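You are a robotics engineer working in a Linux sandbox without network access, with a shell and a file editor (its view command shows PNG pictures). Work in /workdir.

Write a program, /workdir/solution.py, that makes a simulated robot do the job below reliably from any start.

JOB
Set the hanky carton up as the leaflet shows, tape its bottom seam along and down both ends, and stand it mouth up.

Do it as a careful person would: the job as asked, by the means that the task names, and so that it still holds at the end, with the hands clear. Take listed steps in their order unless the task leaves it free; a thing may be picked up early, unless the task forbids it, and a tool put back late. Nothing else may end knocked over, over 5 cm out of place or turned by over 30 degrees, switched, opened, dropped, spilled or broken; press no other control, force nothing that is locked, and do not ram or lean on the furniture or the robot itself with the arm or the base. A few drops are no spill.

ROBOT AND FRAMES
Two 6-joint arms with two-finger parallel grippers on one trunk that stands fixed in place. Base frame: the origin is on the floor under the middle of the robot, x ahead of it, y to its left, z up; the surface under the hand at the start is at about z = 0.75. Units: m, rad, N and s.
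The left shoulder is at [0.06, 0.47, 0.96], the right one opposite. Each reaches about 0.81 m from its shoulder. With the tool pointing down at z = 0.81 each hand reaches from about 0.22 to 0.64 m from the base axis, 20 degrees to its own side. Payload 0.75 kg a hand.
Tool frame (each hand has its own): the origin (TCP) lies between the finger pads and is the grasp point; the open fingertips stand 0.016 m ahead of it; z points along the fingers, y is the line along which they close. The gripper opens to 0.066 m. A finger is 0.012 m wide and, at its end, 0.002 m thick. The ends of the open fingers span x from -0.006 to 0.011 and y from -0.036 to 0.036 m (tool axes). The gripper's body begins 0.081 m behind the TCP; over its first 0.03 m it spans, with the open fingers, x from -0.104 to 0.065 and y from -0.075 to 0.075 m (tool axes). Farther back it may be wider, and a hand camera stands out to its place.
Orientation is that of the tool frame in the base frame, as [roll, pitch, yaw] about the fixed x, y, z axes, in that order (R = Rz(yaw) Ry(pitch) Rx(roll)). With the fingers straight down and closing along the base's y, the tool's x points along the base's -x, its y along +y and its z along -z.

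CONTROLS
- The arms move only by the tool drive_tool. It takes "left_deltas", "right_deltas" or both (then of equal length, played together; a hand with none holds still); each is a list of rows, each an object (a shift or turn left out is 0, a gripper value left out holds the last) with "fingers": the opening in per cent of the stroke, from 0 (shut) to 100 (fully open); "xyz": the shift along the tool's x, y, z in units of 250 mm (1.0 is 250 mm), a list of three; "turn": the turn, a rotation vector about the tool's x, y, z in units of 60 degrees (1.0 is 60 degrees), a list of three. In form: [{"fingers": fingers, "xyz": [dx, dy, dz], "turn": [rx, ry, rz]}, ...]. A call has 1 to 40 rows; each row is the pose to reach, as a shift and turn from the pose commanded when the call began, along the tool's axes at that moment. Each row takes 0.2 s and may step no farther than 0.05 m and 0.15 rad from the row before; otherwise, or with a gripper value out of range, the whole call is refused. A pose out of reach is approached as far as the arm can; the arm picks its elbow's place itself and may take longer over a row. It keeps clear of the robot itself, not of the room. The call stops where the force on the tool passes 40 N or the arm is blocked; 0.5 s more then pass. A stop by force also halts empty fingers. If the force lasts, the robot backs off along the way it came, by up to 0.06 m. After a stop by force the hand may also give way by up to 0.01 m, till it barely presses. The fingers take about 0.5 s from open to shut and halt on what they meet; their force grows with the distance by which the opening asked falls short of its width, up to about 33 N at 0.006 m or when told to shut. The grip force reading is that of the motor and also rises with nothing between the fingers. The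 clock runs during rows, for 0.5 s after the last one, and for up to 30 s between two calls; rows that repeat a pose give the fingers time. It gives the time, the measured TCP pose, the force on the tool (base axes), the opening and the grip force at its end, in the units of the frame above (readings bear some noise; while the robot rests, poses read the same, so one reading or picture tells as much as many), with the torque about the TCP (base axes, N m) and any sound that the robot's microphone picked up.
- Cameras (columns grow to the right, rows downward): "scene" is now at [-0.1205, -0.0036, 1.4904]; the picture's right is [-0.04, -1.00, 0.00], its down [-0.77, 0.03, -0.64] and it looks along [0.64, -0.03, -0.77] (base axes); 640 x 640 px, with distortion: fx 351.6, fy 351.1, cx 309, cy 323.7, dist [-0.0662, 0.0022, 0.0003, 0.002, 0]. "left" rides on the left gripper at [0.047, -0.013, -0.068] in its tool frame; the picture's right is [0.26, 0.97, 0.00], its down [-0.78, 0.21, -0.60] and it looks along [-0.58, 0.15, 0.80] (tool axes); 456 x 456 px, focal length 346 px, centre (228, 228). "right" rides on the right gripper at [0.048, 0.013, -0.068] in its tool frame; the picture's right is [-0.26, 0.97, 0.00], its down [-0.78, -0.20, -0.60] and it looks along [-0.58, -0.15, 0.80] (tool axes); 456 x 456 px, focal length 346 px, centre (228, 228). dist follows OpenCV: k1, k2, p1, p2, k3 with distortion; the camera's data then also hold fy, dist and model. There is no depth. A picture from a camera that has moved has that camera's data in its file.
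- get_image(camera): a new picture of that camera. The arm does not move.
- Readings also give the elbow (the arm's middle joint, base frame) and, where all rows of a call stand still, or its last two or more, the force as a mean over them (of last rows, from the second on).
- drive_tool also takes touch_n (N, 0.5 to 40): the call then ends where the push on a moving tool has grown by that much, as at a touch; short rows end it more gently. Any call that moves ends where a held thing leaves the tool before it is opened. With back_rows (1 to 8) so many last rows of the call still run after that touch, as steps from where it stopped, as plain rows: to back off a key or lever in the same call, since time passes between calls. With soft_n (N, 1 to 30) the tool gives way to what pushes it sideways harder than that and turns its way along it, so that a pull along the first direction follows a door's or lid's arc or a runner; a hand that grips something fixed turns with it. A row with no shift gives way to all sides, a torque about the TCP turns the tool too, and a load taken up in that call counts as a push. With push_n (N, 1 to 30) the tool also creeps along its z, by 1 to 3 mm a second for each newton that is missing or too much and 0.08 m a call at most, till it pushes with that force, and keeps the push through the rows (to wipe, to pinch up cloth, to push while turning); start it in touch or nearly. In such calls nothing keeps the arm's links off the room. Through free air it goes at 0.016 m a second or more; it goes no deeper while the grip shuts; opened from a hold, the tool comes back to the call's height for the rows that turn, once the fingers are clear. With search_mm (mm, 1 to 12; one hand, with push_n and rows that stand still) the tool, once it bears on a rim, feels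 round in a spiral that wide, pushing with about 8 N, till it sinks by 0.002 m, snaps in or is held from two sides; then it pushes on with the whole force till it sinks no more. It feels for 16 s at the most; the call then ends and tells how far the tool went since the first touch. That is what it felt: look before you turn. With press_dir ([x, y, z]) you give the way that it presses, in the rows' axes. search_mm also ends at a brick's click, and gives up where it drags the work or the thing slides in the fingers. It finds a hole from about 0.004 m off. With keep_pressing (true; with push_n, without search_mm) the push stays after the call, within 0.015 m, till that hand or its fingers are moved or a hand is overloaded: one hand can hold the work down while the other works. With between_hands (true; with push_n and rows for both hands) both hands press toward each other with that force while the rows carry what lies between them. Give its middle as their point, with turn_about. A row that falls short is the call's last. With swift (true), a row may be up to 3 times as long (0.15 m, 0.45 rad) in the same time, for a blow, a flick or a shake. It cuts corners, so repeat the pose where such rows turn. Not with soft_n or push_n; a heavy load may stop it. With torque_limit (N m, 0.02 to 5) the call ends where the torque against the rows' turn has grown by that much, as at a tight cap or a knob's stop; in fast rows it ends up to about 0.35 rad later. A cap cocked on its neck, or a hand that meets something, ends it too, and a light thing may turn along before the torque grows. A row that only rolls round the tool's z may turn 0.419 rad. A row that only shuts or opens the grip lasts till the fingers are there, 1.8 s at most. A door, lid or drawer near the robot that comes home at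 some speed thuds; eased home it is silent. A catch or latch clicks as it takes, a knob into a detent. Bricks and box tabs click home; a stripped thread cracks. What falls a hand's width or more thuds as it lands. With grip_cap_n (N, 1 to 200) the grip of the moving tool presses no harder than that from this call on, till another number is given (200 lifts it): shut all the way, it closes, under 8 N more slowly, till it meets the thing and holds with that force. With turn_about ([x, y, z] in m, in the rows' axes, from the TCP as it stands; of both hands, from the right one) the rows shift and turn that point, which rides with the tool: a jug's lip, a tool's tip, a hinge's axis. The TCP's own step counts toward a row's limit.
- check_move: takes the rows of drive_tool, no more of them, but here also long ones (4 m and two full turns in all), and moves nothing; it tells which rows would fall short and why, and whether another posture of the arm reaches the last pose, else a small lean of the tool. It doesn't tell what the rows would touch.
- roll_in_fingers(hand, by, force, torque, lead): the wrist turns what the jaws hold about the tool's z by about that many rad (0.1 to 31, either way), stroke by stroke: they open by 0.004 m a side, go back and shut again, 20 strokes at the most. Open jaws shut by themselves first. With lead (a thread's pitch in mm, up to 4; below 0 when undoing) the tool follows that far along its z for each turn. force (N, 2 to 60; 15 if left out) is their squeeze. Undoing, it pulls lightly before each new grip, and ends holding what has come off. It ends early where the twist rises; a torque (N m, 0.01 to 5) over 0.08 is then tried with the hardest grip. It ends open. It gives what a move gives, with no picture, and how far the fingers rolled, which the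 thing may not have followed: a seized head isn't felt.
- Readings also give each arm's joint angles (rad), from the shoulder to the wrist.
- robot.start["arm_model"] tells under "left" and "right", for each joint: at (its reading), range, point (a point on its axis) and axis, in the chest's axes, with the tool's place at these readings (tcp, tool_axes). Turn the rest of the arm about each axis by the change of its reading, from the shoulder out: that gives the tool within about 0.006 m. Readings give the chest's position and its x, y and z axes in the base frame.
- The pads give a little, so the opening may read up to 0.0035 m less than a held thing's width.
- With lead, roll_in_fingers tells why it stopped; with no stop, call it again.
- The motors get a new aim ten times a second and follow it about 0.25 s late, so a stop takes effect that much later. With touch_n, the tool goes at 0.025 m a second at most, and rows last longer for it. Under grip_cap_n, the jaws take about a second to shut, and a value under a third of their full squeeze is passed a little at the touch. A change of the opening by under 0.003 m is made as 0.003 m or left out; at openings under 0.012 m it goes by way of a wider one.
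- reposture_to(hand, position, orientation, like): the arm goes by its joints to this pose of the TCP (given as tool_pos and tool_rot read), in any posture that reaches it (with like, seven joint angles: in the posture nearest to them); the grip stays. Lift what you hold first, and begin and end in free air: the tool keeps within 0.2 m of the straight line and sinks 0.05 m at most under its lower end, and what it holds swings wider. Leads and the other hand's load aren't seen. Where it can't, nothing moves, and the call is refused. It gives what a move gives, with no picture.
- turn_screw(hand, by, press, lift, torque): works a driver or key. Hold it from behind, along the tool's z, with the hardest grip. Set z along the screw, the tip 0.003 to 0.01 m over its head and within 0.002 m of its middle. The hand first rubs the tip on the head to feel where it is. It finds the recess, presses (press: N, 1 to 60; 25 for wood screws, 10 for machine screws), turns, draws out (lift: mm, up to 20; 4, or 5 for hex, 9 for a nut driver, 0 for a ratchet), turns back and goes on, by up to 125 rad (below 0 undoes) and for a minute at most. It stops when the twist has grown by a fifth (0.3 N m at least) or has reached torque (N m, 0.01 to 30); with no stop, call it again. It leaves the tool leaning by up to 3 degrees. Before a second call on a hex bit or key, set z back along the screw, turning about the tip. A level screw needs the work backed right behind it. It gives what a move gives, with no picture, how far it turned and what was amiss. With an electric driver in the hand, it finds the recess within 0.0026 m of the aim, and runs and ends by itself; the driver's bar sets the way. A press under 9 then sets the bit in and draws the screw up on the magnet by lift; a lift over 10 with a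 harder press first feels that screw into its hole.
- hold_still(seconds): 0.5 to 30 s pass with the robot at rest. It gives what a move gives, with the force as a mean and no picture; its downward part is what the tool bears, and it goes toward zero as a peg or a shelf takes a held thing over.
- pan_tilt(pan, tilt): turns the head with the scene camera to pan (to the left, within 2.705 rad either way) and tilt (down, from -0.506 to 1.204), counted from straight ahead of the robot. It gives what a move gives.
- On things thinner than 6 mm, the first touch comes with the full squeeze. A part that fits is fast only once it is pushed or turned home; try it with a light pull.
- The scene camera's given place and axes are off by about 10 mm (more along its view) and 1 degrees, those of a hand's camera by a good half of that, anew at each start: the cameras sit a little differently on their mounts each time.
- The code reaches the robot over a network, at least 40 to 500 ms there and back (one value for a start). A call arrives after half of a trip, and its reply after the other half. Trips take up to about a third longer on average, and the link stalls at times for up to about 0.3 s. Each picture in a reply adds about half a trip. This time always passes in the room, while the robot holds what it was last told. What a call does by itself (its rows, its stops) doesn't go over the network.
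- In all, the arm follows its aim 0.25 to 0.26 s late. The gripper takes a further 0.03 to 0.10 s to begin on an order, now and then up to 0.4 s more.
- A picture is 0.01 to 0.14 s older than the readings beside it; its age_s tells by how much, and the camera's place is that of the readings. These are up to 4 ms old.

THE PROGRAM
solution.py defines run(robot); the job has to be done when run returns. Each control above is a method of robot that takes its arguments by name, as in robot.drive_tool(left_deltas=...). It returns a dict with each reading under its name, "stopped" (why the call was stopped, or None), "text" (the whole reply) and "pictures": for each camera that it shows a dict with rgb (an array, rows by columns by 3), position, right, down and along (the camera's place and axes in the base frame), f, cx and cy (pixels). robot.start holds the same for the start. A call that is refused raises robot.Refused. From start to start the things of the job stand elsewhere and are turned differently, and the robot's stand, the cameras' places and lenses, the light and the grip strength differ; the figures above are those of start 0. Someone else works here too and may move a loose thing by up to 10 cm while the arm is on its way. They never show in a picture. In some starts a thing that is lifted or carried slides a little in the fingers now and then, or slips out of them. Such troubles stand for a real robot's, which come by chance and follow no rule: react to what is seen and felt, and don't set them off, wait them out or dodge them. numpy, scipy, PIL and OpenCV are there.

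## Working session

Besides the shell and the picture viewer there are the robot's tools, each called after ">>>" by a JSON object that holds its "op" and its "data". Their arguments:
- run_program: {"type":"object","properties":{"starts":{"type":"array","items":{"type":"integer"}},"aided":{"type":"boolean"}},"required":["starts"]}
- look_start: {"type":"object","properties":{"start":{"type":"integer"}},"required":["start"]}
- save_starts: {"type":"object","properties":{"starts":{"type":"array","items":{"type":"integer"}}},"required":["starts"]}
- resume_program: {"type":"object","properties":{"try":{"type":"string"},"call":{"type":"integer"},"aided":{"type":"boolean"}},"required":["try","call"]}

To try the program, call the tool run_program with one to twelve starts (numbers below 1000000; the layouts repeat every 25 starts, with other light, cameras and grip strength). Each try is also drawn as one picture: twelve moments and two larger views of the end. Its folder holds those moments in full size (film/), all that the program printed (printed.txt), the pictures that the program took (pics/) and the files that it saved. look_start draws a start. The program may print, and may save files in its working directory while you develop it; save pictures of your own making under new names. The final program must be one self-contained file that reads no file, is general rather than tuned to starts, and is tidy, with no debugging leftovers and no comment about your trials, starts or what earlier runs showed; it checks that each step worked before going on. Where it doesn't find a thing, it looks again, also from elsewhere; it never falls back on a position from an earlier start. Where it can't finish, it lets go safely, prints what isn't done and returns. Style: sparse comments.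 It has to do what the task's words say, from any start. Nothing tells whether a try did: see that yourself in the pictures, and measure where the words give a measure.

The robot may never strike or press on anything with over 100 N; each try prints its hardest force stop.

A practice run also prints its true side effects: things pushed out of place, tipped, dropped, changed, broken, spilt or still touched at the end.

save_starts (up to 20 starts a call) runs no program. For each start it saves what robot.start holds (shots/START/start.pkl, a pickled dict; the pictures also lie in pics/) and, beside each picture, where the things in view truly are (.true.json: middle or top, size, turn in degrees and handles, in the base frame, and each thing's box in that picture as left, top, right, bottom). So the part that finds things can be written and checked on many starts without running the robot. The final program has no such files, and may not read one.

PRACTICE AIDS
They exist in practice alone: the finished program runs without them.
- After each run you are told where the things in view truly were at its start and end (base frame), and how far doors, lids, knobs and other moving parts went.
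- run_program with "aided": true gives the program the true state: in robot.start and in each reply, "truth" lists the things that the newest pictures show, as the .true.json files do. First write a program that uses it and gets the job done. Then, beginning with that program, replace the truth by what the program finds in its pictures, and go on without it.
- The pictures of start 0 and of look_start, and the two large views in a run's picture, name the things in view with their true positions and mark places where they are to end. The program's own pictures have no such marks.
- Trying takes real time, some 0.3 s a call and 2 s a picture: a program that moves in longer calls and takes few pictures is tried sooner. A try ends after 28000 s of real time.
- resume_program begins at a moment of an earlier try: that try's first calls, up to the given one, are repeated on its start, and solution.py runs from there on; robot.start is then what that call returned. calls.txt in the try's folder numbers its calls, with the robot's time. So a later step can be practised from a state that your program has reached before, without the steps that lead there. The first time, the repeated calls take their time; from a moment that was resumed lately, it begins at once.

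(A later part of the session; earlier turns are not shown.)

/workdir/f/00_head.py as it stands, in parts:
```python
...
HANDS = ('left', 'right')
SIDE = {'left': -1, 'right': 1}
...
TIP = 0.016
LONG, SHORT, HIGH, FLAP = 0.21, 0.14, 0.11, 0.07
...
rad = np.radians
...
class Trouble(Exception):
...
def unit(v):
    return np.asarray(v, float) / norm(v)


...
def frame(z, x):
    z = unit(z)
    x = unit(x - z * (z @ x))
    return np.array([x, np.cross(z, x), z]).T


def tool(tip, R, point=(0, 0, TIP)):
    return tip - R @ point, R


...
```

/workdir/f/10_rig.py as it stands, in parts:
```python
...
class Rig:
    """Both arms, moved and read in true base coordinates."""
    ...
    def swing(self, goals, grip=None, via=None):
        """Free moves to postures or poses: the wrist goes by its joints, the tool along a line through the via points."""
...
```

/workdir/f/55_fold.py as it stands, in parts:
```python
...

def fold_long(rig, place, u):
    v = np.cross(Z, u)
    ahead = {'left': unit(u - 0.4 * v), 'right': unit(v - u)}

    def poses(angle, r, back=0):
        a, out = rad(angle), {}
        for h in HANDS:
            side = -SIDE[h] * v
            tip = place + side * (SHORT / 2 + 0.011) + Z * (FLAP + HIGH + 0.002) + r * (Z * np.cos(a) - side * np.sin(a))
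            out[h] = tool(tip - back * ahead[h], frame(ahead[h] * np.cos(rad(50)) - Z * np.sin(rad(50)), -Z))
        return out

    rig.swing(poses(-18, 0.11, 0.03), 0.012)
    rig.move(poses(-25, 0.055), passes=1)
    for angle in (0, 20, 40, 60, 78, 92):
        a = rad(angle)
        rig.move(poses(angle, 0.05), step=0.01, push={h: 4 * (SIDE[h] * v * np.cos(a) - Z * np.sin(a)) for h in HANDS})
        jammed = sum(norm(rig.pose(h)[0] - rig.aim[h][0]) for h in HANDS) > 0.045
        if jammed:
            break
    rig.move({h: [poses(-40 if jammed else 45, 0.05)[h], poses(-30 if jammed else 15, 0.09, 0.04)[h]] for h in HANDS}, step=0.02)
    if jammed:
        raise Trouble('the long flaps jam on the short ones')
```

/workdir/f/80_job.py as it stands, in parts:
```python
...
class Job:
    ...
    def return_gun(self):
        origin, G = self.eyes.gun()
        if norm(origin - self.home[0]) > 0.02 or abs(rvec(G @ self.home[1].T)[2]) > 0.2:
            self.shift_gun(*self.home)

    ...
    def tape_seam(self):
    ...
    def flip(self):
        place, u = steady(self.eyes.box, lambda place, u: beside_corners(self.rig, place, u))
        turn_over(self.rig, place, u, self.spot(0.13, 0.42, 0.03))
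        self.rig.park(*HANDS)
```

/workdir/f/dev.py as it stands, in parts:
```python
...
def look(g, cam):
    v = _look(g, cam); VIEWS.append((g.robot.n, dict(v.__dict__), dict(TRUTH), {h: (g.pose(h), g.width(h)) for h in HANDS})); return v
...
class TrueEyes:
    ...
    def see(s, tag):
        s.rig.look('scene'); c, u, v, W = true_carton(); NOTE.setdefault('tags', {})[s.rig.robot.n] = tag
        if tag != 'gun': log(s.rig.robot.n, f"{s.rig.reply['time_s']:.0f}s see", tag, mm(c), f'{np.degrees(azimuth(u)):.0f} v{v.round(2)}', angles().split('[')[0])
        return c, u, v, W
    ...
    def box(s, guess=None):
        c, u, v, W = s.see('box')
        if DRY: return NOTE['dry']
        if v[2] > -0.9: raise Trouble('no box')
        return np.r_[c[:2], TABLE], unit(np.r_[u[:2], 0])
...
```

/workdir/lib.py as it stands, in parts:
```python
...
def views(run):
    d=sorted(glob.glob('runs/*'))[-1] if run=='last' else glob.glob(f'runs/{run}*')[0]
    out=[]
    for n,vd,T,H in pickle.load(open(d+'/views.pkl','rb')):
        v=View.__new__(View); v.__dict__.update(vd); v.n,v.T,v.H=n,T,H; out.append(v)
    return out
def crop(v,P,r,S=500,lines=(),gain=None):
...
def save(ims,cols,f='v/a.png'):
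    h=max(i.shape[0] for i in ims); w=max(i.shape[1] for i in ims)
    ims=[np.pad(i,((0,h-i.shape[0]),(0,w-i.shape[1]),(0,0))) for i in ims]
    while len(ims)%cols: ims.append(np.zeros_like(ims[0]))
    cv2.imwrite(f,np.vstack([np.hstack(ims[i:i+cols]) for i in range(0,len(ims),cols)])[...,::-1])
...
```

```bash
cd /workdir && cat f/dev.py m/a.py m/b.py build.py lib.py L show.py
```

```text
import pickle, builtins, sys
DRY = '/tmp/dry' in __import__('os').getcwd()
np.set_printoptions(precision=3, suppress=True, linewidth=200)
_log = open('log.txt', 'w'); TRUTH = {}; SNAP = {}; VIEWS = []; RIG = [None]; QUIET = [False]; NOTE = {}
def log(*a): builtins.print(*a, file=_log, flush=True)
def mm(v): return '[' + ' '.join(f'{x*1000:.0f}' for x in v) + ']'
class Spy:
    def __init__(s, robot, n): s.r = robot; s.n = n; s.start = robot.start; s.Refused = robot.Refused; s.note(robot.start)
    def note(s, r):
        for t in r.get('truth', None) or []: TRUTH[t['name']] = t
    def __getattr__(s, name):
        def call(**k):
            g = RIG[0]
            if g: NOTE['_q'] = {h: g.told_joints(h) for h in HANDS}; SNAP[s.n] = pickle.dumps((g.error, g.sent, g.aim, g.trim, NOTE, TRUTH, g.push, g.drag, g.load))
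            s.n += 1; r = getattr(s.r, name)(**k); s.note(r)
            extra = [l for l in r['text'].split('\n') if not l.startswith(('time_s', 'left_', 'right_', 'chest', 'head')) and 'joints allow' not in l and 'stops so far' not in l]
            if name != 'get_image' and ([e for e in extra if e != 'heard: rip'] or r['stopped']): log('  !!', s.n, name, ' | '.join(e[:60 if 'touch_n' in k else 260] for e in extra))
            return r
        return call
def angles():
    d = {n.replace('hanky carton ', '').replace('bottom', 'B').replace('top', 'T').replace(' flap', '').replace(' ', ''): t['now'] for n, t in TRUTH.items() if 'hanky' in n and 'now' in t}
    t = TRUTH.get('hanky carton')
    if not t: return ''
    return f"W={d.get('leftwall',0):.0f} " + ' '.join(f'{k[0]+k[-1]}={d[k]:.0f}' for k in sorted(d, key=lambda k: k[-1] + k[0]) if abs(d[k]) > 2 and 'wall' not in k) + f" {mm(t['centre'])} {t['yaw']:.0f}/{t['tilt']}"
def state(g, hands, tag):
    if not QUIET[0]: log(g.robot.n, f"{g.reply['time_s']:.0f}s", tag, *[f"{h[0]}{mm(g.pose(h)[0])} e{mm(g.pose(h)[0]-g.aim[h][0])} F{mm(g.force(h)/1000)}" + (f' w{g.width(h)*1000:.0f}' if tag != 'm' else '') for h in hands], angles())
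def _wrap(name, hands, tag):
    f = getattr(Rig, name)
    def w(g, *a, **k):
        r = f(g, *a, **k); state(g, hands(a), tag); return r
    setattr(Rig, name, w)
_wrap('move', lambda a: a[0], 'm'); _wrap('swing', lambda a: a[0], 'sw'); _wrap('grip', lambda a: a[:1], 'g'); _wrap('wait', lambda a: [], 'wait')
REC = []
_send = Rig.send
def send(g, rows, grip, options):
    r = _send(g, rows, grip, options); REC.append((g.robot.n, {k: v for k, v in g.reply.items() if k not in ('pictures', 'truth', 'text')}, dict(g.sent), list(rows))); return r
Rig.send = send
_look = Rig.look
def look(g, cam):
    v = _look(g, cam); VIEWS.append((g.robot.n, dict(v.__dict__), dict(TRUTH), {h: (g.pose(h), g.width(h)) for h in HANDS})); return v
Rig.look = look
_init = Rig.__init__
def init(g, robot):
    _init(g, Spy(robot, RESUME[0] if RESUME else 0)); RIG[0] = g
    if RESUME:
        g.error, g.sent, g.aim, tr, n, t, *pu = pickle.loads(RESUME[1]); g.trim = tr if pu else g.trim; g.push = pu[0] if pu else g.push; g.drag = pu[1] if len(pu) > 1 else g.drag; g.load = pu[2] if len(pu) > 2 else g.load; NOTE.update(n); TRUTH.update({**t, **TRUTH})
Rig.__init__ = init
def true_box():
    t = TRUTH['hanky carton']; u = heading(rad(t['yaw']))
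    return (np.array(t['centre']) + TRUTH['hanky carton back wall']['centre']) / 2, u, np.cross(Z, u)
def true_gun():
    t = TRUTH['blue tape gun']; G = rot(Z * rad(t['yaw']))
    return np.array(t['centre']) + G @ [0.035, 0.0095, 0], G
def standing():
    t = TRUTH['hanky carton back wall']; u = heading(rad(TRUTH['hanky carton']['yaw'])); c = np.array(t['centre']) - 0.0715 * np.cross(Z, u); c[2] = TABLE; return c, u
def gunlog(g):
    p,R=g.pose('right'); G=R@in_gun(30).T; O=p-G@HANDLE; t=TRUTH['blue tape gun']
    log('   gun: centre off',mm((np.array(t['centre'])-(O+G@[-0.035,-0.0095,0]))@G),'handle off',mm((np.array(t['handles'][0])-(O+G@[-0.1287,-0.0258,0]))@G),t['tilt'],[n for n in TRUTH if 'tape' in n or 'strip' in n][2:])
def true_carton():
    t = TRUTH['hanky carton back wall']; v = -unit(t['axis']); u = unit(np.subtract(t['pivot'], t['centre'])); u = unit(u - v * (u @ v)); n = np.cross(u, v)
    W = rad(180 - t['now']); return np.array(t['centre']) - 0.0715 * (np.cos(W) * u + np.sin(W) * n), u, v, np.degrees(W)
class TrueEyes:
    def __init__(s, rig): s.rig = rig
    def table_edge(s): return max(0.21, TRUTH['marker pen']['centre'][0] - 0.345) if 'marker pen' in TRUTH else 0.26
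    def see(s, tag):
        s.rig.look('scene'); c, u, v, W = true_carton(); NOTE.setdefault('tags', {})[s.rig.robot.n] = tag
        if tag != 'gun': log(s.rig.robot.n, f"{s.rig.reply['time_s']:.0f}s see", tag, mm(c), f'{np.degrees(azimuth(u)):.0f} v{v.round(2)}', angles().split('[')[0])
        return c, u, v, W
    def gun(s, guess=None):
        s.see('gun'); O, G = true_gun(); log(s.rig.robot.n, 'see gun', mm(O), TRUTH['blue tape gun']['yaw'], TRUTH['blue tape gun']['tilt']); return O, G
    def flat(s, guess=None):
        c, u, v, W = s.see('flat'); return np.r_[c[:2], TABLE], unit(np.r_[u[:2], 0])
    def tube(s, guess=None):
        c, u, v, W = s.see('tube')
        if DRY: return np.array([0.43, 0.01, 0.823]), -Y
        if W < 65 or abs(v[2]) > 0.2 or abs(u[2]) > 0.2: raise Trouble('no tube')
        return c, unit(np.r_[u[:2], 0])
    def box(s, guess=None):
        c, u, v, W = s.see('box')
        if DRY: return NOTE['dry']
        if v[2] > -0.9: raise Trouble('no box')
        return np.r_[c[:2], TABLE], unit(np.r_[u[:2], 0])
if 'Eyes' not in globals(): Eyes = TrueEyes
def _staged(name):
    f = globals()[name]
    def w(*a, **k):
        log('--', name); 
        if name == 'stand_up': NOTE['dry'] = a[3:5]
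        if name == 'carry': NOTE['dry'] = a[3]
        return f(*a, **k)
    globals()[name] = w
for _n in 'open_tube turn_flat stand_up crease_shorts fold_short hold_back carry fold_long hold_lid take_gun lay_gun tape hold_side turn_over'.split(): _staged(_n)
if DRY:
    _pose = Rig.pose; Rig.pose = lambda g, h: g.aim[h] if h in g.aim and g.push[h].any() else _pose(g, h)
def run(robot):
    try: main(robot)
    except (SystemError, Trouble) as e: log('ENDED', repr(e))
    finally:
        g = RIG[0]; NOTE['_q'] = {h: g.told_joints(h) for h in HANDS}; SNAP[g.robot.n] = pickle.dumps((g.error, g.sent, g.aim, g.trim, NOTE, TRUTH, g.push, g.drag, g.load))
        pickle.dump(SNAP, open('snap.pkl', 'wb')); pickle.dump(VIEWS, open('views.pkl', 'wb')); pickle.dump(REC, open('rec.pkl', 'wb'))
def main(robot):
    g=Rig(robot); QUIET[0]=True; g.calibrate(); QUIET[0]=False
    j=Job(g); log('edge',j.edge); NOTE['home']=j.home
    j.clear_gun(); j.open_flat(); j.stand_and_fold(); j.tape_seam(); j.eyes.box(); j.flip(); j.return_gun(); j.eyes.see('end')
def main(robot):
    g=Rig(robot); j=Job(g); j.home=NOTE['home']
    j.stand_and_fold(); j.tape_seam(); j.eyes.box(); j.flip(); j.return_gun(); j.eyes.see('end')
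import sys,glob,pickle,py_compile
# build.py main.py [try call]
src=''.join(open(f).read() for f in sorted(glob.glob('f/[0-8]*.py')))
res=None
if len(sys.argv)>2:
    res=(int(sys.argv[3]),pickle.load(open(glob.glob(f'runs/{sys.argv[2]}*')[0]+'/snap.pkl','rb'))[int(sys.argv[3])])
open('solution.py','w').write(src+f'\nRESUME={res!r}\n'+open('f/dev.py').read()+'\n'+open(sys.argv[1]).read()); py_compile.compile('solution.py',doraise=True)
import glob,pickle,sys
exec(''.join(open(f).read() for f in sorted(glob.glob('/workdir/f/[0-8]*.py'))))
np.set_printoptions(precision=3,suppress=True,linewidth=200)
def views(run):
    d=sorted(glob.glob('runs/*'))[-1] if run=='last' else glob.glob(f'runs/{run}*')[0]
    out=[]
    for n,vd,T,H in pickle.load(open(d+'/views.pkl','rb')):
        v=View.__new__(View); v.__dict__.update(vd); v.n,v.T,v.H=n,T,H; out.append(v)
    return out
def crop(v,P,r,S=500,lines=(),gain=None):
    x,y=v.project(np.array(P)); k=S/(2*r)
    M=np.array([[k,0,S/2-k*x],[0,k,S/2-k*y]])
    im=cv2.warpAffine(v.rgb,M,(S,S),flags=cv2.INTER_CUBIC)
    g=gain or 235/np.percentile(v.rgb,99)
    im=(255*np.clip(im*g/255,0,1)**0.7).astype(np.uint8)
    for L in lines:
        uv=v.project(np.array(L))*k+M[:,2]
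        cv2.polylines(im,[np.round(uv*16).astype(np.int32)],False,(255,0,0),1,cv2.LINE_AA,4)
    cv2.putText(im,str(v.n),(3,14),0,0.5,(255,255,0),1)
    return im
def save(ims,cols,f='v/a.png'):
    h=max(i.shape[0] for i in ims); w=max(i.shape[1] for i in ims)
    ims=[np.pad(i,((0,h-i.shape[0]),(0,w-i.shape[1]),(0,0))) for i in ims]
    while len(ims)%cols: ims.append(np.zeros_like(ims[0]))
    cv2.imwrite(f,np.vstack([np.hstack(ims[i:i+cols]) for i in range(0,len(ims),cols)])[...,::-1])
import json
def shot(n):
    st=pickle.load(open(f'shots/{n}/start.pkl','rb')); tr=json.load(open(glob.glob(f'shots/{n}/pics/*scene*.true.json')[0]))
    v=View(st['pictures']['scene'],'scene'); v.n=n; v.T={t['name']:t for t in (tr if isinstance(tr,list) else tr['things'])}; return v
def top(v,z=0.75,x=(0.15,0.85),y=(-0.6,0.5),px=0.003):
    xs,ys=np.arange(x[1],x[0],-px),np.arange(y[1],y[0],-px); P=np.stack(np.broadcast_arrays(xs[:,None],ys[None],z),-1)
    im=cv2.remap(v.rgb,v.project(P).astype(np.float32),None,cv2.INTER_LINEAR)
    return (255*np.clip(im*(235/np.percentile(v.rgb,99))/255,0,1)**0.7).astype(np.uint8)
def upright(v,P,r,S):
    d=v.project(np.array(P)+0.01*Z)-v.project(np.array(P)); im=crop(v,P,r*1.45,int(S*1.45)); n=im.shape[0]
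    M=cv2.getRotationMatrix2D((n/2,n/2),np.degrees(np.arctan2(d[0],-d[1])),1); M[:,2]-=(n-S)/2
    im=cv2.warpAffine(im,M,(S,S)); cv2.putText(im,str(v.n),(3,14),0,0.5,(255,255,0),1); return im
def truth(n):
    T={}
    for f in glob.glob(f'/workdir/shots/{n}/pics/*.true.json'):
        tr=json.load(open(f)); T.update({t['name']:t for t in (tr if isinstance(tr,list) else tr['things'])})
    return T
def flat_truth(T):
    if 'hanky carton' in T:
        t=T['hanky carton']; u=heading(rad(t['yaw'])); return np.array(t['centre'])+0.07*u,t['yaw']
    t=T['hanky carton back wall']; u=np.cross(-unit(t['axis']),Z); return np.array(t['centre'])-0.07*u,np.degrees(azimuth(u))
#!/bin/bash
d=$(ls -d /workdir/runs/* | tail -${1:-1} | head -1); echo $d; cat $d/log.txt; grep -A12 Traceback $d/printed.txt
import sys,glob
from mont import *
# usage: show.py run pattern cols size [first last]
run=sorted(glob.glob('runs/*'))[-1] if sys.argv[1]=='last' else glob.glob(f'runs/{sys.argv[1]}*')[0]
fs=[f for f in sorted(glob.glob(f'{run}/pics/*.png')) if not f.split('/')[-1].startswith('000') and (sys.argv[2]=='all' or any(k in f.split('/')[-1] for k in sys.argv[2].split(',')))]
cols=int(sys.argv[3]); S=int(sys.argv[4])
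if len(sys.argv)>5: fs=fs[int(sys.argv[5]):(int(sys.argv[6]) if len(sys.argv)>6 else None)]
import json
ims=[]
for f in fs:
    im=bright(Image.open(f))
    if 'scene' in f:
        import vis, numpy as np
        c=vis.load(f); x,y=vis.proj(c,np.array([0.42,0,0.9])); r=int(c['f']*0.42); im=im.crop((int(x)-r,int(y)-r,int(x)+r,int(y)+r))
    else: im=im.rotate(180)
    ims.append(im.resize((S,S),Image.LANCZOS))
montage(ims,cols,'v/a.png',[f.split('/')[-1][:-4] for f in fs]); print(run,len(fs))
```

>>> {"op": "resume_program", "data": {"try": "048_start10", "call": 64, "aided": true}}

```text
start 10: the program ran to its end; ended at 284 s after 118 calls; force stops 0; side effects: none; picture: runs/051_start10/film.png
truly, at the start (base frame, m): hanky carton middle [0.376, -0.07, 0.751], turned -81.0 degrees; hanky carton left wall middle [0.37, -0.036, 0.757], turned to 2.0 degrees (shut 90.0, open 0.0); hanky carton left bottom flap middle [0.284, -0.049, 0.757], turned to 0.0 degrees (shut 90.0, open 0.0); hanky carton left top flap middle [0.456, -0.022, 0.757], turned to 0.0 degrees (shut 90.0, open 0.0); hanky carton front bottom flap middle [0.287, -0.085, 0.751], turned to 0.0 degrees (shut 90.0, open 0.0); hanky carton front top flap middle [0.465, -0.056, 0.751], turned to 0.0 degrees (shut 90.0, open 0.0); hanky carton back bottom flap middle [0.309, -0.223, 0.76], turned to 0.0 degrees (shut 90.0, open 0.0); hanky carton back wall middle [0.398, -0.208, 0.76], turned to 178.0 degrees (shut 90.0, open 0.0); hanky carton back top flap middle [0.487, -0.194, 0.76], turned to 0.0 degrees (shut 90.0, open 0.0); marker pen middle [0.555, 0.275, 0.759], turned 7.0 degrees; carton leaflet middle [0.714, -0.073, 0.883], turned -81.0 degrees; new tape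 roll middle [0.555, 0.365, 0.774], turned -90.0 degrees; blue tape gun middle [0.413, -0.455, 0.779], turned -8.0 degrees
truly, at the end (base frame, m): hanky carton middle [0.368, 0.047, 0.752], turned -71.0 degrees; hanky carton left top flap middle [0.418, 0.173, 0.823], turned to 0.7 degrees (shut 90.0, open 0.0); blue tape gun middle [0.421, -0.452, 0.779], turned -8.0 degrees; hanky carton back top flap middle [0.457, 0.071, 0.894], turned to -0.2 degrees (shut 90.0, open 0.0); new tape roll middle [0.555, 0.365, 0.774], turned -90.0 degrees; hanky carton left wall middle [0.336, 0.145, 0.824], turned to 87.7 degrees (shut 90.0, open 0.0); hanky carton back wall middle [0.371, 0.042, 0.895], turned to 92.3 degrees (shut 90.0, open 0.0); marker pen middle [0.555, 0.275, 0.759], turned 7.0 degrees; hanky carton left bottom flap middle [0.298, 0.095, 0.823], turned to 90.3 degrees (shut 90.0, open 0.0); hanky carton back bottom flap middle [0.285, 0.013, 0.896], turned to -1.3 degrees (shut 90.0, open 0.0); hanky carton right bottom flap middle [0.343, -0.04, 0.825], turned to 88.8 degrees (shut 90.0, open 0.0); hanky carton right top flap middle [0.486, -0.029, 0.823], turned to 0.2 degrees (shut 90.0, open 0.0)
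truly, parts that move: hanky carton left wall turns from 90 (shut) to 0 (open) degrees: 2 at the start, 2 to 92.5 on the way, 87.7 at the end; hanky carton left bottom flap turns from 90 (shut) to 0 (open) degrees: 0 at the start, 0 to 158.4 on the way, 90.3 at the end; hanky carton left top flap turns from 90 (shut) to 0 (open) degrees: 0 at the start, 0 to 0.8 on the way, 0.7 at the end; hanky carton front bottom flap turns from 90 (shut) to 0 (open) degrees: 0 at the start, -32.6 to 90.4 on the way, -1.1 at the end; hanky carton front top flap turns from 90 (shut) to 0 (open) degrees: 0 at the start, 0 to 7.7 on the way, 1 at the end; hanky carton back bottom flap turns from 90 (shut) to 0 (open) degrees: 0 at the start, -8.4 to 22.4 on the way, -1.3 at the end; hanky carton back wall turns from 90 (shut) to 0 (open) degrees: 178 at the start, 87.5 to 178 on the way, 92.3 at the end; hanky carton back top flap turns from 90 (shut) to 0 (open) degrees: 0 at the start, -4 to 2.2 on the way, -0.2 at the end
```

```bash
cd /workdir && ./L
```

```text
/workdir/runs/051_start10
65 see gun [449 -450 779] -8.0 0
66 94s see tube [413 8 824] -87 v[ 1.    0.05 -0.  ] W=88  
67 100s sw r[269 -66 897] e[3 0 2] F[0 -2 2] w50 W=88  [413 9 751] -87/0
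68 100s see tube [413 8 824] -87 v[ 1.    0.05 -0.  ] W=88  
-- stand_up
69 101s m r[312 -26 897] e[0 1 2] F[-1 -2 2] W=88  [413 9 751] -87/0
70 102s g r[312 -25 895] e[0 2 0] F[0 -2 0] w2 W=88  [412 8 753] -87/1
71 103s m r[312 -27 945] e[1 0 -0] F[1 3 -4] W=88  [409 7 802] -87/2
72 107s sw r[476 -33 1015] e[1 -1 -3] F[-6 -5 -2] w2 W=88  [331 -1 921] -91/92
73 108s m r[477 -33 990] e[2 -0 -3] F[1 1 1] W=88 bB=-2 [332 0 895] -91/91
74 109s m r[477 -33 974] e[2 -0 -4] F[6 4 4] W=88  [332 2 881] -92/92
75 109s see box [404 -1 879] -93 v[-0.04 -0.   -1.  ] W=88  
-- fold_short
76 112s sw l[456 152 991] e[-0 1 2] F[1 0 1] w0 W=88  [332 2 881] -92/92
78 114s m l[456 127 993] e[0 0 1] F[-3 1 1] W=88  [332 2 881] -92/92
79 115s m l[457 109 993] e[4 5 1] F[-3 3 0] r[471 -30 975] e[-3 2 -3] F[1 0 -2] W=88 bB=-3 lB=6 [328 2 877] -91/90
80 116s m l[458 94 988] e[6 6 2] F[-2 5 1] r[472 -31 977] e[-2 2 -1] F[-2 -5 -4] W=88 bB=-4 lB=21 [329 2 878] -91/90
81 117s m l[456 80 979] e[7 5 6] F[-0 5 4] r[473 -31 979] e[-1 2 1] F[-4 -4 -5] W=87 bB=-5 lB=40 [331 2 877] -90/89
82 118s m l[448 69 961] e[9 3 12] F[2 2 7] r[469 -26 979] e[-6 7 1] F[-1 1 -3] W=86 bB=-4 fB=-4 lB=69 [325 3 880] -89/90
83 119s m l[418 67 929] e[-9 -6 2] F[-4 1 4] r[477 -28 979] e[2 4 1] F[-7 -3 -4] W=87 bB=-4 lB=114 [333 5 881] -92/90
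84 121s m l[422 80 1035] e[-1 2 -1] F[1 -0 -3] W=87 bB=-4 lB=57 [339 2 881] -93/90
85 122s g r[481 -32 980] e[7 0 2] F[-1 -2 -0] w30 W=87 lB=57 [339 0 875] -92/90
86 123s m r[478 -153 1049] e[2 -1 -1] F[6 2 1] W=87 lB=57 [339 0 875] -92/90
87 123s see box [410 -5 875] -93 v[-0. -0. -1.] W=87 lB=57 
-- hold_back
88 124s m l[488 53 1028] e[-0 3 0] F[-5 3 -2] W=87 lB=57 [339 0 875] -92/90
89 126s m l[487 30 979] e[0 -0 1] F[-0 -0 2] W=87 lB=57 [339 0 875] -92/90
90 126s g l[487 30 979] e[0 -0 1] F[1 -1 2] w2 W=87 bB=-2 lB=57 [340 0 877] -92/91
-- fold_short
91 128s sw r[447 -162 991] e[0 1 1] F[1 -0 2] w0 W=87 bB=-2 lB=57 [340 1 877] -93/91
92 129s m r[447 -138 992] e[-1 0 -0] F[-4 -2 -0] W=87 bB=-2 lB=57 [340 1 877] -93/91
93 130s m r[452 -121 992] e[5 -6 -0] F[-3 -5 1] l[488 30 978] e[1 -1 0] F[-2 4 2] W=86 bB=-2 lB=57 rB=13 [341 3 878] -93/91
94 131s m r[453 -103 987] e[5 -4 1] F[-4 -5 2] l[488 30 978] e[1 -1 0] F[4 2 6] W=86 bB=-2 lB=57 rB=30 [341 3 878] -93/91
95 132s m r[452 -89 977] e[5 -3 4] F[-1 -4 2] l[487 30 978] e[-0 -1 0] F[4 -0 7] W=86 bB=-4 lB=57 rB=49 [340 4 876] -93/90
96 133s m r[442 -77 954] e[3 -1 4] F[-1 -2 3] l[484 29 979] e[-3 -2 1] F[-4 2 2] W=87 bB=-4 lB=57 rB=78 bT=-2 fT=3 [336 4 876] -94/90
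97 134s m r[421 -78 929] e[-4 4 1] F[-4 -2 2] l[487 29 978] e[-0 -1 0] F[-6 4 1] W=89 bB=-4 lB=57 rB=109 [339 -4 876] -93/90
98 136s m r[419 -86 1035] e[-1 1 -1] F[0 0 -2] W=87 bB=-3 lB=57 rB=54 [340 0 876] -93/90
99 138s g l[487 29 978] e[-0 -1 0] F[-3 2 -1] w30 W=87 lB=57 rB=54 [339 0 875] -93/90
100 139s m l[494 151 1049] e[1 2 1] F[6 -2 1] W=87 lB=55 rB=54 [339 1 875] -93/90
101 139s see box [411 -5 875] -93 v[-0. -0. -1.] W=87 lB=55 rB=54 
-- crease_shorts
102 143s sw l[427 95 1026] e[1 1 1] F[5 -3 1] w0 r[416 -106 1025] e[1 -1 -0] F[-3 -2 -1] w0 W=87 lB=55 rB=54 [339 1 875] -93/90
104 145s m l[425 74 991] e[-1 0 1] F[-4 4 -2] r[416 -83 990] e[0 1 -0] F[-4 -4 -2] W=87 lB=55 rB=54 [339 1 875] -93/90
105 146s m l[430 64 962] e[5 7 2] F[-5 7 -1] r[423 -73 961] e[6 -5 1] F[-4 -8 -1] W=87 lB=63 rB=67 [341 1 875] -92/90
106 147s m l[431 70 936] e[7 6 3] F[-1 6 5] r[425 -80 936] e[8 -6 3] F[0 -4 4] W=87 lB=105 rB=100 bT=2 [341 0 875] -92/90
107 148s m l[423 71 927] e[-3 -5 6] F[5 -6 5] r[416 -83 924] e[-1 4 3] F[6 6 4] W=87 lB=123 rB=120 bT=-2 fT=7 [333 0 875] -93/90
108 149s m l[422 82 916] e[-4 -3 -3] F[5 -9 1] r[410 -91 915] e[-6 5 -3] F[5 8 1] W=88 lB=156 rB=139 fT=6 [330 1 875] -93/90
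109 150s m l[425 86 915] e[-1 -3 -2] F[4 -9 2] r[416 -98 914] e[0 1 -4] F[4 7 -0] W=88 lB=158 rB=157 [334 1 876] -92/90
110 153s wait W=89 lB=158 rB=158 [334 1 876] -92/90
111 154s m l[427 77 926] e[1 1 2] F[-5 4 0] r[418 -87 927] e[2 -0 3] F[-4 -5 0] W=89 lB=128 rB=122 [336 1 875] -92/90
112 156s m l[427 71 1024] e[2 1 1] F[6 -5 2] r[417 -80 1023] e[1 1 -1] F[5 4 1] W=89 lB=92 rB=90 [336 1 875] -92/90
113 156s see box [408 -1 875] -93 v[-0. -0. -1.] W=89 lB=92 rB=90 
114 157s m r[412 -201 1055] e[1 -1 1] F[5 2 1] W=89 lB=92 rB=90 [336 1 875] -92/90
-- hold_back
115 160s m l[485 57 1029] e[-0 2 1] F[-6 4 -1] W=89 lB=92 rB=90 [336 1 875] -92/90
116 162s m l[484 35 979] e[-1 -0 1] F[0 1 1] W=89 lB=92 rB=90 [336 1 875] -92/90
117 162s g l[484 34 978] e[-0 -1 0] F[-4 2 1] w2 W=89 bB=-3 lB=92 rB=90 [337 1 877] -92/90
-- carry
119 166s m l[426 -2 979] e[-1 -1 1] F[-1 1 3] W=88 bB=-2 lB=92 rB=90 [367 -140 879] -39/91
120 167s g l[426 -2 979] e[-0 -0 1] F[-1 1 0] w30 W=88 lB=92 rB=90 [366 -142 875] -38/90
121 169s m l[333 75 1054] e[-1 1 5] F[2 -3 -0] W=88 lB=92 rB=90 [366 -142 875] -38/90
122 169s see box [413 -87 875] -39 v[-0. -0. -1.] W=88 lB=92 rB=90 
-- fold_long
123 173s sw l[466 39 1049] e[-0 2 0] F[-4 2 -2] w12 r[344 -216 1052] e[0 -0 3] F[5 1 1] w12 W=88 lB=92 rB=90 [366 -142 875] -38/90
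125 175s m l[473 2 995] e[-0 -1 1] F[-2 3 -0] r[348 -178 993] e[0 -0 -1] F[-2 -1 0] W=88 lB=92 rB=90 [366 -142 875] -38/90
126 176s m l[453 -20 995] e[-6 -6 1] F[-3 5 -1] r[366 -159 996] e[3 1 2] F[-4 -4 -0] W=87 bB=7 fB=6 lB=92 rB=90 [366 -142 875] -38/90
127 177s m l[451 -27 991] e[3 1 -0] F[-3 8 2] r[376 -146 991] e[3 0 0] F[-6 -5 2] W=87 bB=14 fB=22 lB=92 rB=90 [368 -141 875] -38/90
128 178s m l[449 -32 983] e[10 8 1] F[1 6 6] r[385 -135 980] e[2 -1 -2] F[-6 -5 4] W=87 bB=17 fB=43 lB=92 rB=90 fT=4 [365 -144 875] -38/90
129 179s m l[448 -34 971] e[16 14 2] F[4 4 10] r[390 -128 964] e[0 -2 -6] F[-5 -6 4] W=87 bB=22 fB=69 lB=92 rB=90 bT=-4 fT=6 [363 -147 875] -38/90
130 180s m l[441 -40 953] e[13 12 -1] F[4 3 8] r[392 -122 947] e[-1 0 -7] F[-3 -4 2] W=87 bB=14 fB=90 lB=92 rB=90 bT=-3 fT=6 [352 -161 875] -37/90
131 181s m l[439 -43 950] e[12 10 7] F[-2 12 18] r[395 -120 946] e[1 1 3] F[-4 -7 19] W=87 bB=18 fB=90 lB=92 rB=90 bT=-3 fT=8 [351 -163 875] -37/90
132 182s m l[421 1 1030] e[-4 -1 -1] F[4 -4 0] r[380 -182 1031] e[-1 -1 -0] F[0 1 -3] W=88 bB=4 fB=39 lB=92 rB=90 [348 -96 909] -39/70
133 186s sw r[433 -356 1131] e[-1 -2 3] F[-3 0 -3] w12 W=87 bB=5 fB=39 lB=92 rB=90 [341 -96 913] -40/72
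134 186s see box [387 -45 935] -41 v[ 0.2   0.23 -0.95] W=87 bB=5 fB=39 lB=92 rB=90 
-- hold_lid
136 188s m l[318 17 1014] e[1 1 0] F[0 -5 -0] W=87 bB=4 fB=39 lB=92 rB=90 [275 -134 904] -19/75
137 190s m l[319 14 959] e[2 -2 10] F[-0 2 10] W=91 bB=13 fB=39 lB=92 rB=90 bT=-2 fT=3 [268 -154 883] -22/88
138 191s m l[323 16 957] e[5 0 8] F[3 -2 23] W=89 bB=12 fB=39 lB=92 rB=90 bT=-4 fT=3 [271 -153 882] -20/89
139 see gun [449 -450 779] -8.0 0
140 196s sw r[369 -464 912] e[1 2 -1] F[1 0 2] w12 W=88 bB=12 fB=39 lB=92 rB=90 [276 -148 880] -18/89
141 see gun [449 -450 779] -8.0 0
-- take_gun
142 198s m r[369 -461 814] e[0 4 1] F[-1 1 0] W=88 bB=12 fB=39 lB=92 rB=90 [277 -148 880] -18/89
144 200s m r[369 -463 774] e[1 3 1] F[1 0 1] W=88 bB=12 fB=39 lB=91 rB=90 [278 -148 880] -18/89
145 201s g r[369 -464 773] e[1 1 0] F[-0 0 4] w22 W=88 bB=12 fB=39 lB=91 rB=90 [278 -147 880] -18/89
146 201s see box [302 -80 881] -19 v[ 0.06 -0.01 -1.  ] W=88 bB=12 fB=39 lB=91 rB=90 
147 204s m r[370 -462 917] e[2 3 4] F[1 0 -8] W=88 bB=12 fB=39 lB=91 rB=90 [279 -147 879] -18/89
148 209s sw r[577 -167 1021] e[1 0 7] F[0 0 -2] w22 W=88 bB=13 fB=39 lB=91 rB=90 [280 -147 879] -18/90
-- tape
150 211s m r[559 -161 1014] e[1 -0 1] F[8 1 -5] W=88 bB=13 fB=39 lB=91 rB=90 [280 -147 879] -18/90
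151 212s m r[540 -152 1013] e[-3 4 -1] F[8 1 -6] W=87 bB=13 fB=39 lB=91 rB=90 [277 -146 878] -18/90
152 214s m r[539 -153 1062] e[-4 3 -2] F[2 -1 -7] W=87 bB=13 fB=39 lB=91 rB=90 [277 -146 878] -18/90
153 215s m r[537 -152 1066] e[-3 3 -6] F[6 2 -3] W=87 bB=13 fB=39 lB=91 rB=90 [277 -146 878] -18/90
154 216s m r[518 -153 1075] e[5 -7 -12] F[8 2 -4] W=87 bB=13 fB=39 lB=91 rB=90 [278 -146 878] -18/90
155 222s m r[308 -77 1123] e[0 -2 -6] F[4 4 -3] W=88 bB=13 fB=39 lB=91 rB=90 [275 -147 877] -18/90
156 224s m l[271 166 1003] e[-3 -2 4] F[1 -6 -2] W=92 bB=-8 fB=-33 lB=91 rB=90 [279 35 869] -2/61
157 229s m r[108 -10 1092] e[-1 -3 -7] F[2 -4 -5] W=87 fB=-6 lB=93 rB=90 fT=2 [284 11 830] -9/40
-- hold_side
158 231s sw l[294 -33 980] e[-1 1 3] F[-3 4 1] w0 W=88 lB=90 rB=89 [368 47 752] -71/0
159 232s m l[298 -33 955] e[3 1 4] F[-0 1 2] W=88 lB=90 rB=89 [368 47 752] -71/0
160 233s m l[293 -27 921] e[-3 7 -24] F[0 -0 1] W=88 lB=90 rB=89 [368 47 752] -71/0
161 235s m r[81 2 1092] e[2 -1 4] F[1 -3 -5] W=88 lB=90 rB=89 [368 47 752] -71/0
162 236s m r[65 8 1080] e[-1 0 7] F[1 -1 -2] W=88 lB=90 rB=89 [368 47 752] -71/0
163 238s m r[64 8 1056] e[1 -1 3] F[-1 0 -2] W=88 lB=90 rB=89 [368 47 752] -71/0
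164 239s m r[86 3 1051] e[17 -3 -2] F[-2 5 -6] W=88 lB=90 rB=89 [368 47 752] -71/0
165 242s m r[87 2 1013] e[20 -5 2] F[1 0 -3] W=88 lB=90 rB=89 [368 47 752] -71/0
166 244s m r[97 -4 1027] e[14 -6 1] F[-2 4 -6] W=88 lB=90 rB=89 [368 47 752] -71/0
167 246s m r[113 -9 1040] e[15 -5 3] F[-1 3 -5] W=88 lB=90 rB=89 [368 47 752] -71/0
168 248s m r[129 -14 1050] e[14 -6 3] F[-1 4 -5] W=88 lB=90 rB=89 [368 47 752] -71/0
169 250s m r[146 -20 1056] e[14 -5 2] F[-1 5 -5] W=88 lB=90 rB=89 [368 47 752] -71/0
170 252s m r[163 -26 1064] e[14 -6 5] F[-1 5 -3] W=88 lB=90 rB=89 [368 47 752] -71/0
171 253s m r[121 -13 1062] e[0 -2 3] F[1 -4 -4] W=88 lB=90 rB=89 [368 47 752] -71/0
172 254s m l[296 -5 988] e[0 -1 3] F[2 -4 -1] W=88 lB=90 rB=89 [368 47 752] -71/0
173 258s sw l[432 358 1128] e[-2 4 0] F[-3 1 -2] w0 W=88 lB=90 rB=89 [368 47 752] -71/0
174 265s m r[122 -217 1178] e[1 -6 8] F[-0 2 -2] W=88 lB=90 rB=89 [368 47 752] -71/0
175 271s sw r[370 -463 916] e[2 3 3] F[0 -0 -2] w22 W=88 lB=90 rB=89 [368 47 752] -71/0
-- lay_gun
177 274s m r[370 -464 805] e[2 1 2] F[1 -1 -2] W=88 lB=90 rB=89 [368 47 752] -71/0
178 275s m r[371 -462 778] e[3 3 3] F[-0 -0 0] W=88 lB=90 rB=89 [368 47 752] -71/0
179 276s g r[371 -462 778] e[3 4 3] F[-1 1 1] w66 W=88 lB=90 rB=89 [368 47 752] -71/0
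180 278s m r[368 -463 914] e[0 2 1] F[-1 -0 -2] W=88 lB=90 rB=89 [368 47 752] -71/0
181 284s sw r[435 -356 1127] e[1 -2 -1] F[-3 -1 -3] w66 W=88 lB=90 rB=89 [368 47 752] -71/0
182 284s see box [369 46 824] -71 v[ 0.95  0.32 -0.01] W=88 lB=90 rB=89 
ENDED Trouble('no box')
```

```bash
cd /workdir && cat > m/c.py <<'E'
def main(robot):
    g=Rig(robot); j=Job(g)
    mv=g.move
    def move(*a,**k):
        mv(*a,**k); g.look('scene'); g.look('left'); g.look('right')
    g.move=move
    fold_long(g,*j.eyes.box())
E
python3 build.py m/c.py 051 121
```

```text
(no output)
```

>>> {"op": "resume_program", "data": {"try": "051_start10", "call": 121, "aided": true}}

```text
start 10: the program ran to its end; ended at 185 s after 36 calls; force stops 0; side effects: none; picture: runs/052_start10/film.png
truly, at the start (base frame, m): hanky carton middle [0.376, -0.07, 0.751], turned -81.0 degrees; hanky carton left wall middle [0.37, -0.036, 0.757], turned to 2.0 degrees (shut 90.0, open 0.0); hanky carton left bottom flap middle [0.284, -0.049, 0.757], turned to 0.0 degrees (shut 90.0, open 0.0); hanky carton left top flap middle [0.456, -0.022, 0.757], turned to 0.0 degrees (shut 90.0, open 0.0); hanky carton front bottom flap middle [0.287, -0.085, 0.751], turned to 0.0 degrees (shut 90.0, open 0.0); hanky carton front top flap middle [0.465, -0.056, 0.751], turned to 0.0 degrees (shut 90.0, open 0.0); hanky carton back bottom flap middle [0.309, -0.223, 0.76], turned to 0.0 degrees (shut 90.0, open 0.0); hanky carton back wall middle [0.398, -0.208, 0.76], turned to 178.0 degrees (shut 90.0, open 0.0); hanky carton back top flap middle [0.487, -0.194, 0.76], turned to 0.0 degrees (shut 90.0, open 0.0); marker pen middle [0.555, 0.275, 0.759], turned 7.0 degrees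; carton leaflet middle [0.714, -0.073, 0.883], turned -81.0 degrees; new tape roll middle [0.555, 0.365, 0.774], turned -90.0 degrees; blue tape gun middle [0.413, -0.455, 0.779], turned -8.0 degrees
truly, at the end (base frame, m): hanky carton middle [0.361, -0.146, 0.875], turned -38.0 degrees; hanky carton front bottom flap middle [0.377, -0.125, 0.955], turned to 46.1 degrees (shut 90.0, open 0.0); hanky carton back bottom flap middle [0.433, -0.053, 0.955], turned to 46.2 degrees (shut 90.0, open 0.0); hanky carton left bottom flap middle [0.349, -0.046, 0.926], turned to 91.5 degrees (shut 90.0, open 0.0); hanky carton right bottom flap middle [0.461, -0.132, 0.927], turned to 90.2 degrees (shut 90.0, open 0.0); hanky carton back wall middle [0.449, -0.032, 0.875], turned to 90.2 degrees (shut 90.0, open 0.0); hanky carton left wall middle [0.321, -0.024, 0.875], turned to 89.8 degrees (shut 90.0, open 0.0); hanky carton right wall middle [0.489, -0.154, 0.875], turned to 89.8 degrees (shut 90.0, open 0.0); hanky carton front top flap middle [0.362, -0.145, 0.785], turned to 1.8 degrees (shut 90.0, open 0.0); hanky carton back top flap middle [0.449, -0.032, 0.785], turned to -0.9 degrees (shut 90.0, open 0.0); hanky carton left top flap middle [0.321, -0.024, 0.788], turned to 0.0 degrees (shut 90.0, open 0.0); carton leaflet middle [0.714, -0.073, 0.883], turned -81.0 degrees; blue tape gun middle [0.413, -0.455, 0.779], turned -8.0 degrees; marker pen middle [0.555, 0.275, 0.759], turned 7.0 degrees
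truly, parts that move: hanky carton left wall turns from 90 (shut) to 0 (open) degrees: 2 at the start, 2 to 89.8 on the way, 89.8 at the end; hanky carton left bottom flap turns from 90 (shut) to 0 (open) degrees: 0 at the start, 0 to 158.4 on the way, 91.5 at the end; hanky carton left top flap turns from 90 (shut) to 0 (open) degrees: 0 at the start, 0 to 0 on the way, 0 at the end; hanky carton front bottom flap turns from 90 (shut) to 0 (open) degrees: 0 at the start, -3.8 to 90.4 on the way, 46.1 at the end; hanky carton front top flap turns from 90 (shut) to 0 (open) degrees: 0 at the start, 0 to 6.6 on the way, 1.8 at the end; hanky carton back bottom flap turns from 90 (shut) to 0 (open) degrees: 0 at the start, -4.6 to 90.4 on the way, 46.2 at the end; hanky carton back wall turns from 90 (shut) to 0 (open) degrees: 178 at the start, 90.2 to 178 on the way, 90.2 at the end; hanky carton back top flap turns from 90 (shut) to 0 (open) degrees: 0 at the start, -3.5 to 2.2 on the way, -0.9 at the end
```

```bash
cd /workdir && ./L; python3 - <<'E'
from lib import *
V=views('last')
S=[v for v in V if v.name=='scene']
save([crop(v,[0.42,-0.08,0.95],75,400) for v in S[1:9]],4)
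E
```

```text
/workdir/runs/052_start10
122 see gun [449 -450 779] -8.0 0
123 169s see box [413 -87 875] -39 v[-0. -0. -1.] W=88 lB=92 rB=90 
-- fold_long
124 173s sw l[465 40 1049] e[-0 2 0] F[-3 3 -1] w12 r[344 -216 1052] e[-0 -0 4] F[4 2 1] w12 W=88 lB=92 rB=90 [366 -142 875] -38/90
126 175s m l[474 3 994] e[1 0 0] F[-4 4 -1] r[349 -177 994] e[1 0 -0] F[1 -0 2] W=88 lB=92 rB=90 [366 -142 875] -38/90
130 176s m l[451 -21 995] e[-7 -6 1] F[-1 4 -0] r[366 -160 995] e[4 0 1] F[-3 -3 -1] W=87 bB=8 fB=6 lB=92 rB=90 [369 -144 876] -37/90
134 178s m l[451 -26 991] e[3 2 -0] F[-1 8 4] r[376 -146 992] e[3 0 1] F[-5 -6 2] W=87 bB=14 fB=21 lB=92 rB=90 [370 -142 875] -37/90
138 179s m l[448 -32 982] e[10 8 -1] F[-0 8 7] r[384 -136 980] e[2 -1 -2] F[-5 -5 4] W=87 bB=19 fB=42 lB=92 rB=90 bT=-2 fT=4 [367 -145 875] -37/90
142 180s m l[442 -41 974] e[11 8 5] F[5 1 11] r[391 -127 965] e[1 -1 -5] F[-4 -4 4] W=87 bB=38 fB=67 lB=92 rB=90 bT=-4 fT=5 [366 -146 875] -37/90
146 181s m l[435 -46 953] e[7 7 -2] F[4 -1 8] r[396 -121 952] e[2 1 -3] F[-1 -2 6] W=88 bB=83 fB=84 lB=92 rB=90 [369 -142 875] -37/90
150 182s m l[434 -47 948] e[7 7 6] F[-1 8 16] r[396 -121 947] e[2 -0 4] F[0 -6 18] W=88 bB=90 fB=90 lB=92 rB=90 [369 -143 875] -37/90
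154 184s m l[423 2 1032] e[-2 -0 1] F[3 -4 0] r[380 -182 1031] e[-1 -1 -1] F[0 1 -3] W=90 bB=46 fB=46 lB=92 rB=90 [361 -146 875] -38/90
```

View /workdir/v/a.png

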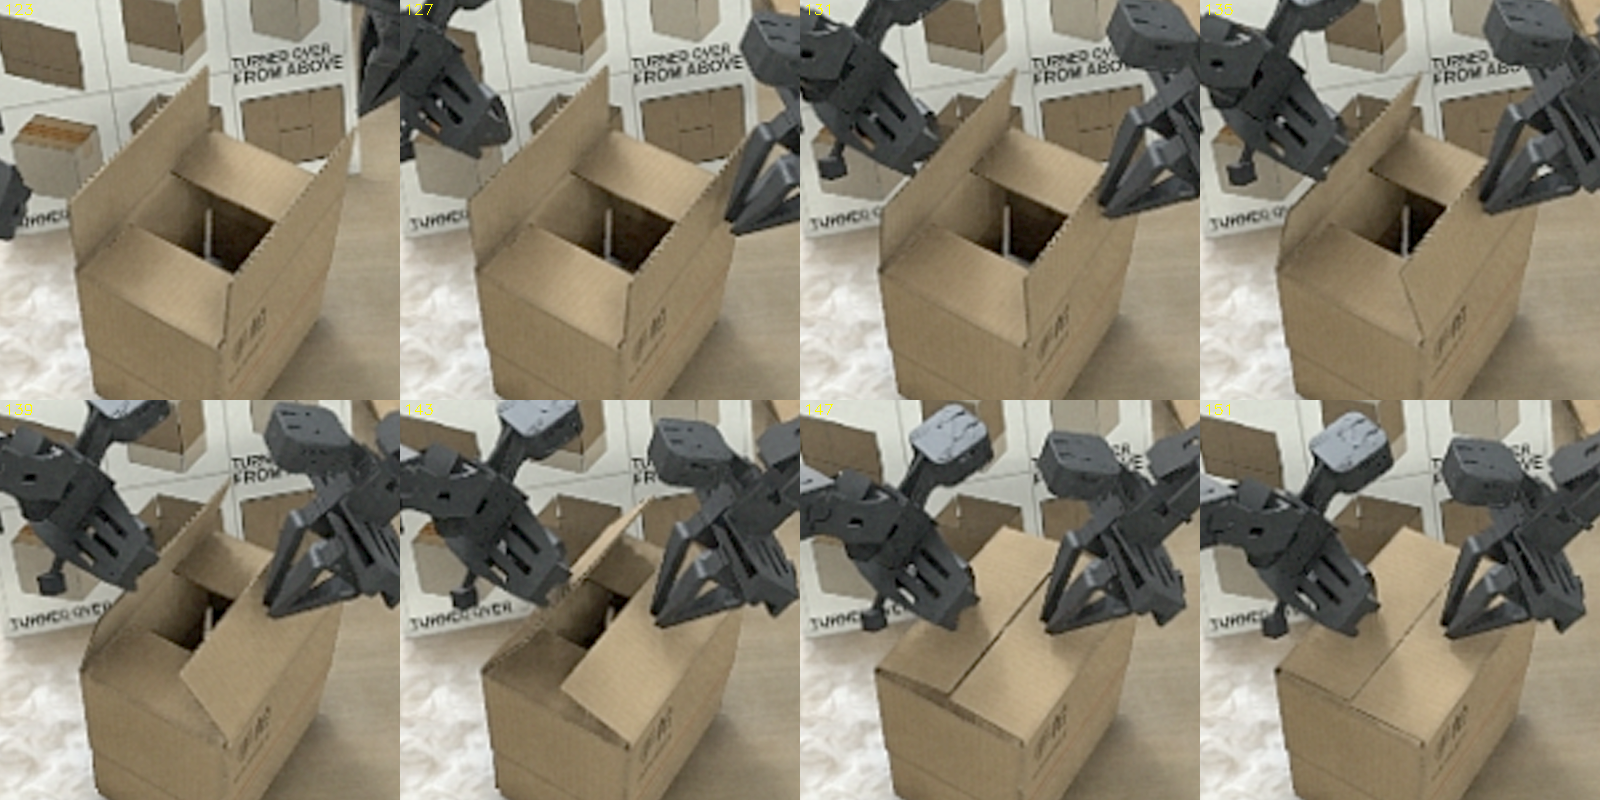

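```bash
cd /workdir && python3 - <<'E'
s=open('f/55_fold.py').read()
i=s.index('def fold_long')
s=s[:i]+'''def fold_long(rig, place, u):
    """Pushes both long flaps down, each always square to its face and harder where it sticks."""
    v = np.cross(Z, u)
    ahead = {'left': unit(u - 0.4 * v), 'right': unit(v - u)}
    crease = {h: place - SIDE[h] * v * (SHORT / 2 + 0.011) + Z * (FLAP + HIGH + 0.002) for h in HANDS}

    def ray(h, angle):
        return Z * np.cos(rad(angle)) + SIDE[h] * v * np.sin(rad(angle))

    def pose(h, angle, r, lead=0, back=0):
        tip = crease[h] + r * ray(h, angle) + lead * ray(h, angle + 90) - back * ahead[h]
        return tool(tip, frame(ahead[h] * np.cos(rad(50)) - Z * np.sin(rad(50)), -Z))

    def bent(h):
        p, R = rig.pose(h)
        d = p + TIP * R[:, 2] - crease[h]
        return np.degrees(np.arctan2(SIDE[h] * v @ d, d[2]))

    rig.swing({h: pose(h, -18, 0.11, back=0.03) for h in HANDS}, 0.012)
    rig.move({h: pose(h, -25, 0.058) for h in HANDS}, passes=1)
    rig.move({h: pose(h, 0, 0.056) for h in HANDS}, step=0.01, push={h: 3 * ray(h, 90) for h in HANDS})
    angles, force = {h: bent(h) for h in HANDS}, {h: 4 for h in HANDS}
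    while min(angles.values()) < 76 and max(force.values()) < 11:
        rig.move({h: pose(h, min(a, 76) + 4, 0.055 - 0.00008 * a, 0.011) for h, a in angles.items()}, step=0.008,
                 push={h: force[h] * ray(h, a + 90) for h, a in angles.items()})
        for h in HANDS:
            force[h] += 2 * (angles[h] < 76 and bent(h) < angles[h] + 5)
            angles[h] = bent(h)
    rig.move({h: [pose(h, a - 45, 0.05), pose(h, a - 70, 0.09, back=0.04)] for h, a in angles.items()}, step=0.02)
    if min(angles.values()) < 76:
        raise Trouble('the long flaps jam on the short ones')
'''
open('f/55_fold.py','w').write(s)
E
cat > m/c.py <<'E'
def main(robot):
    g=Rig(robot); j=Job(g); j.home=NOTE['home']
    fold_long(g,*j.eyes.box())
    j.tape_seam(); j.eyes.box(); j.flip(); j.return_gun(); j.eyes.see('end')
E
python3 build.py m/c.py 051 121
```

```text
(no output)
```

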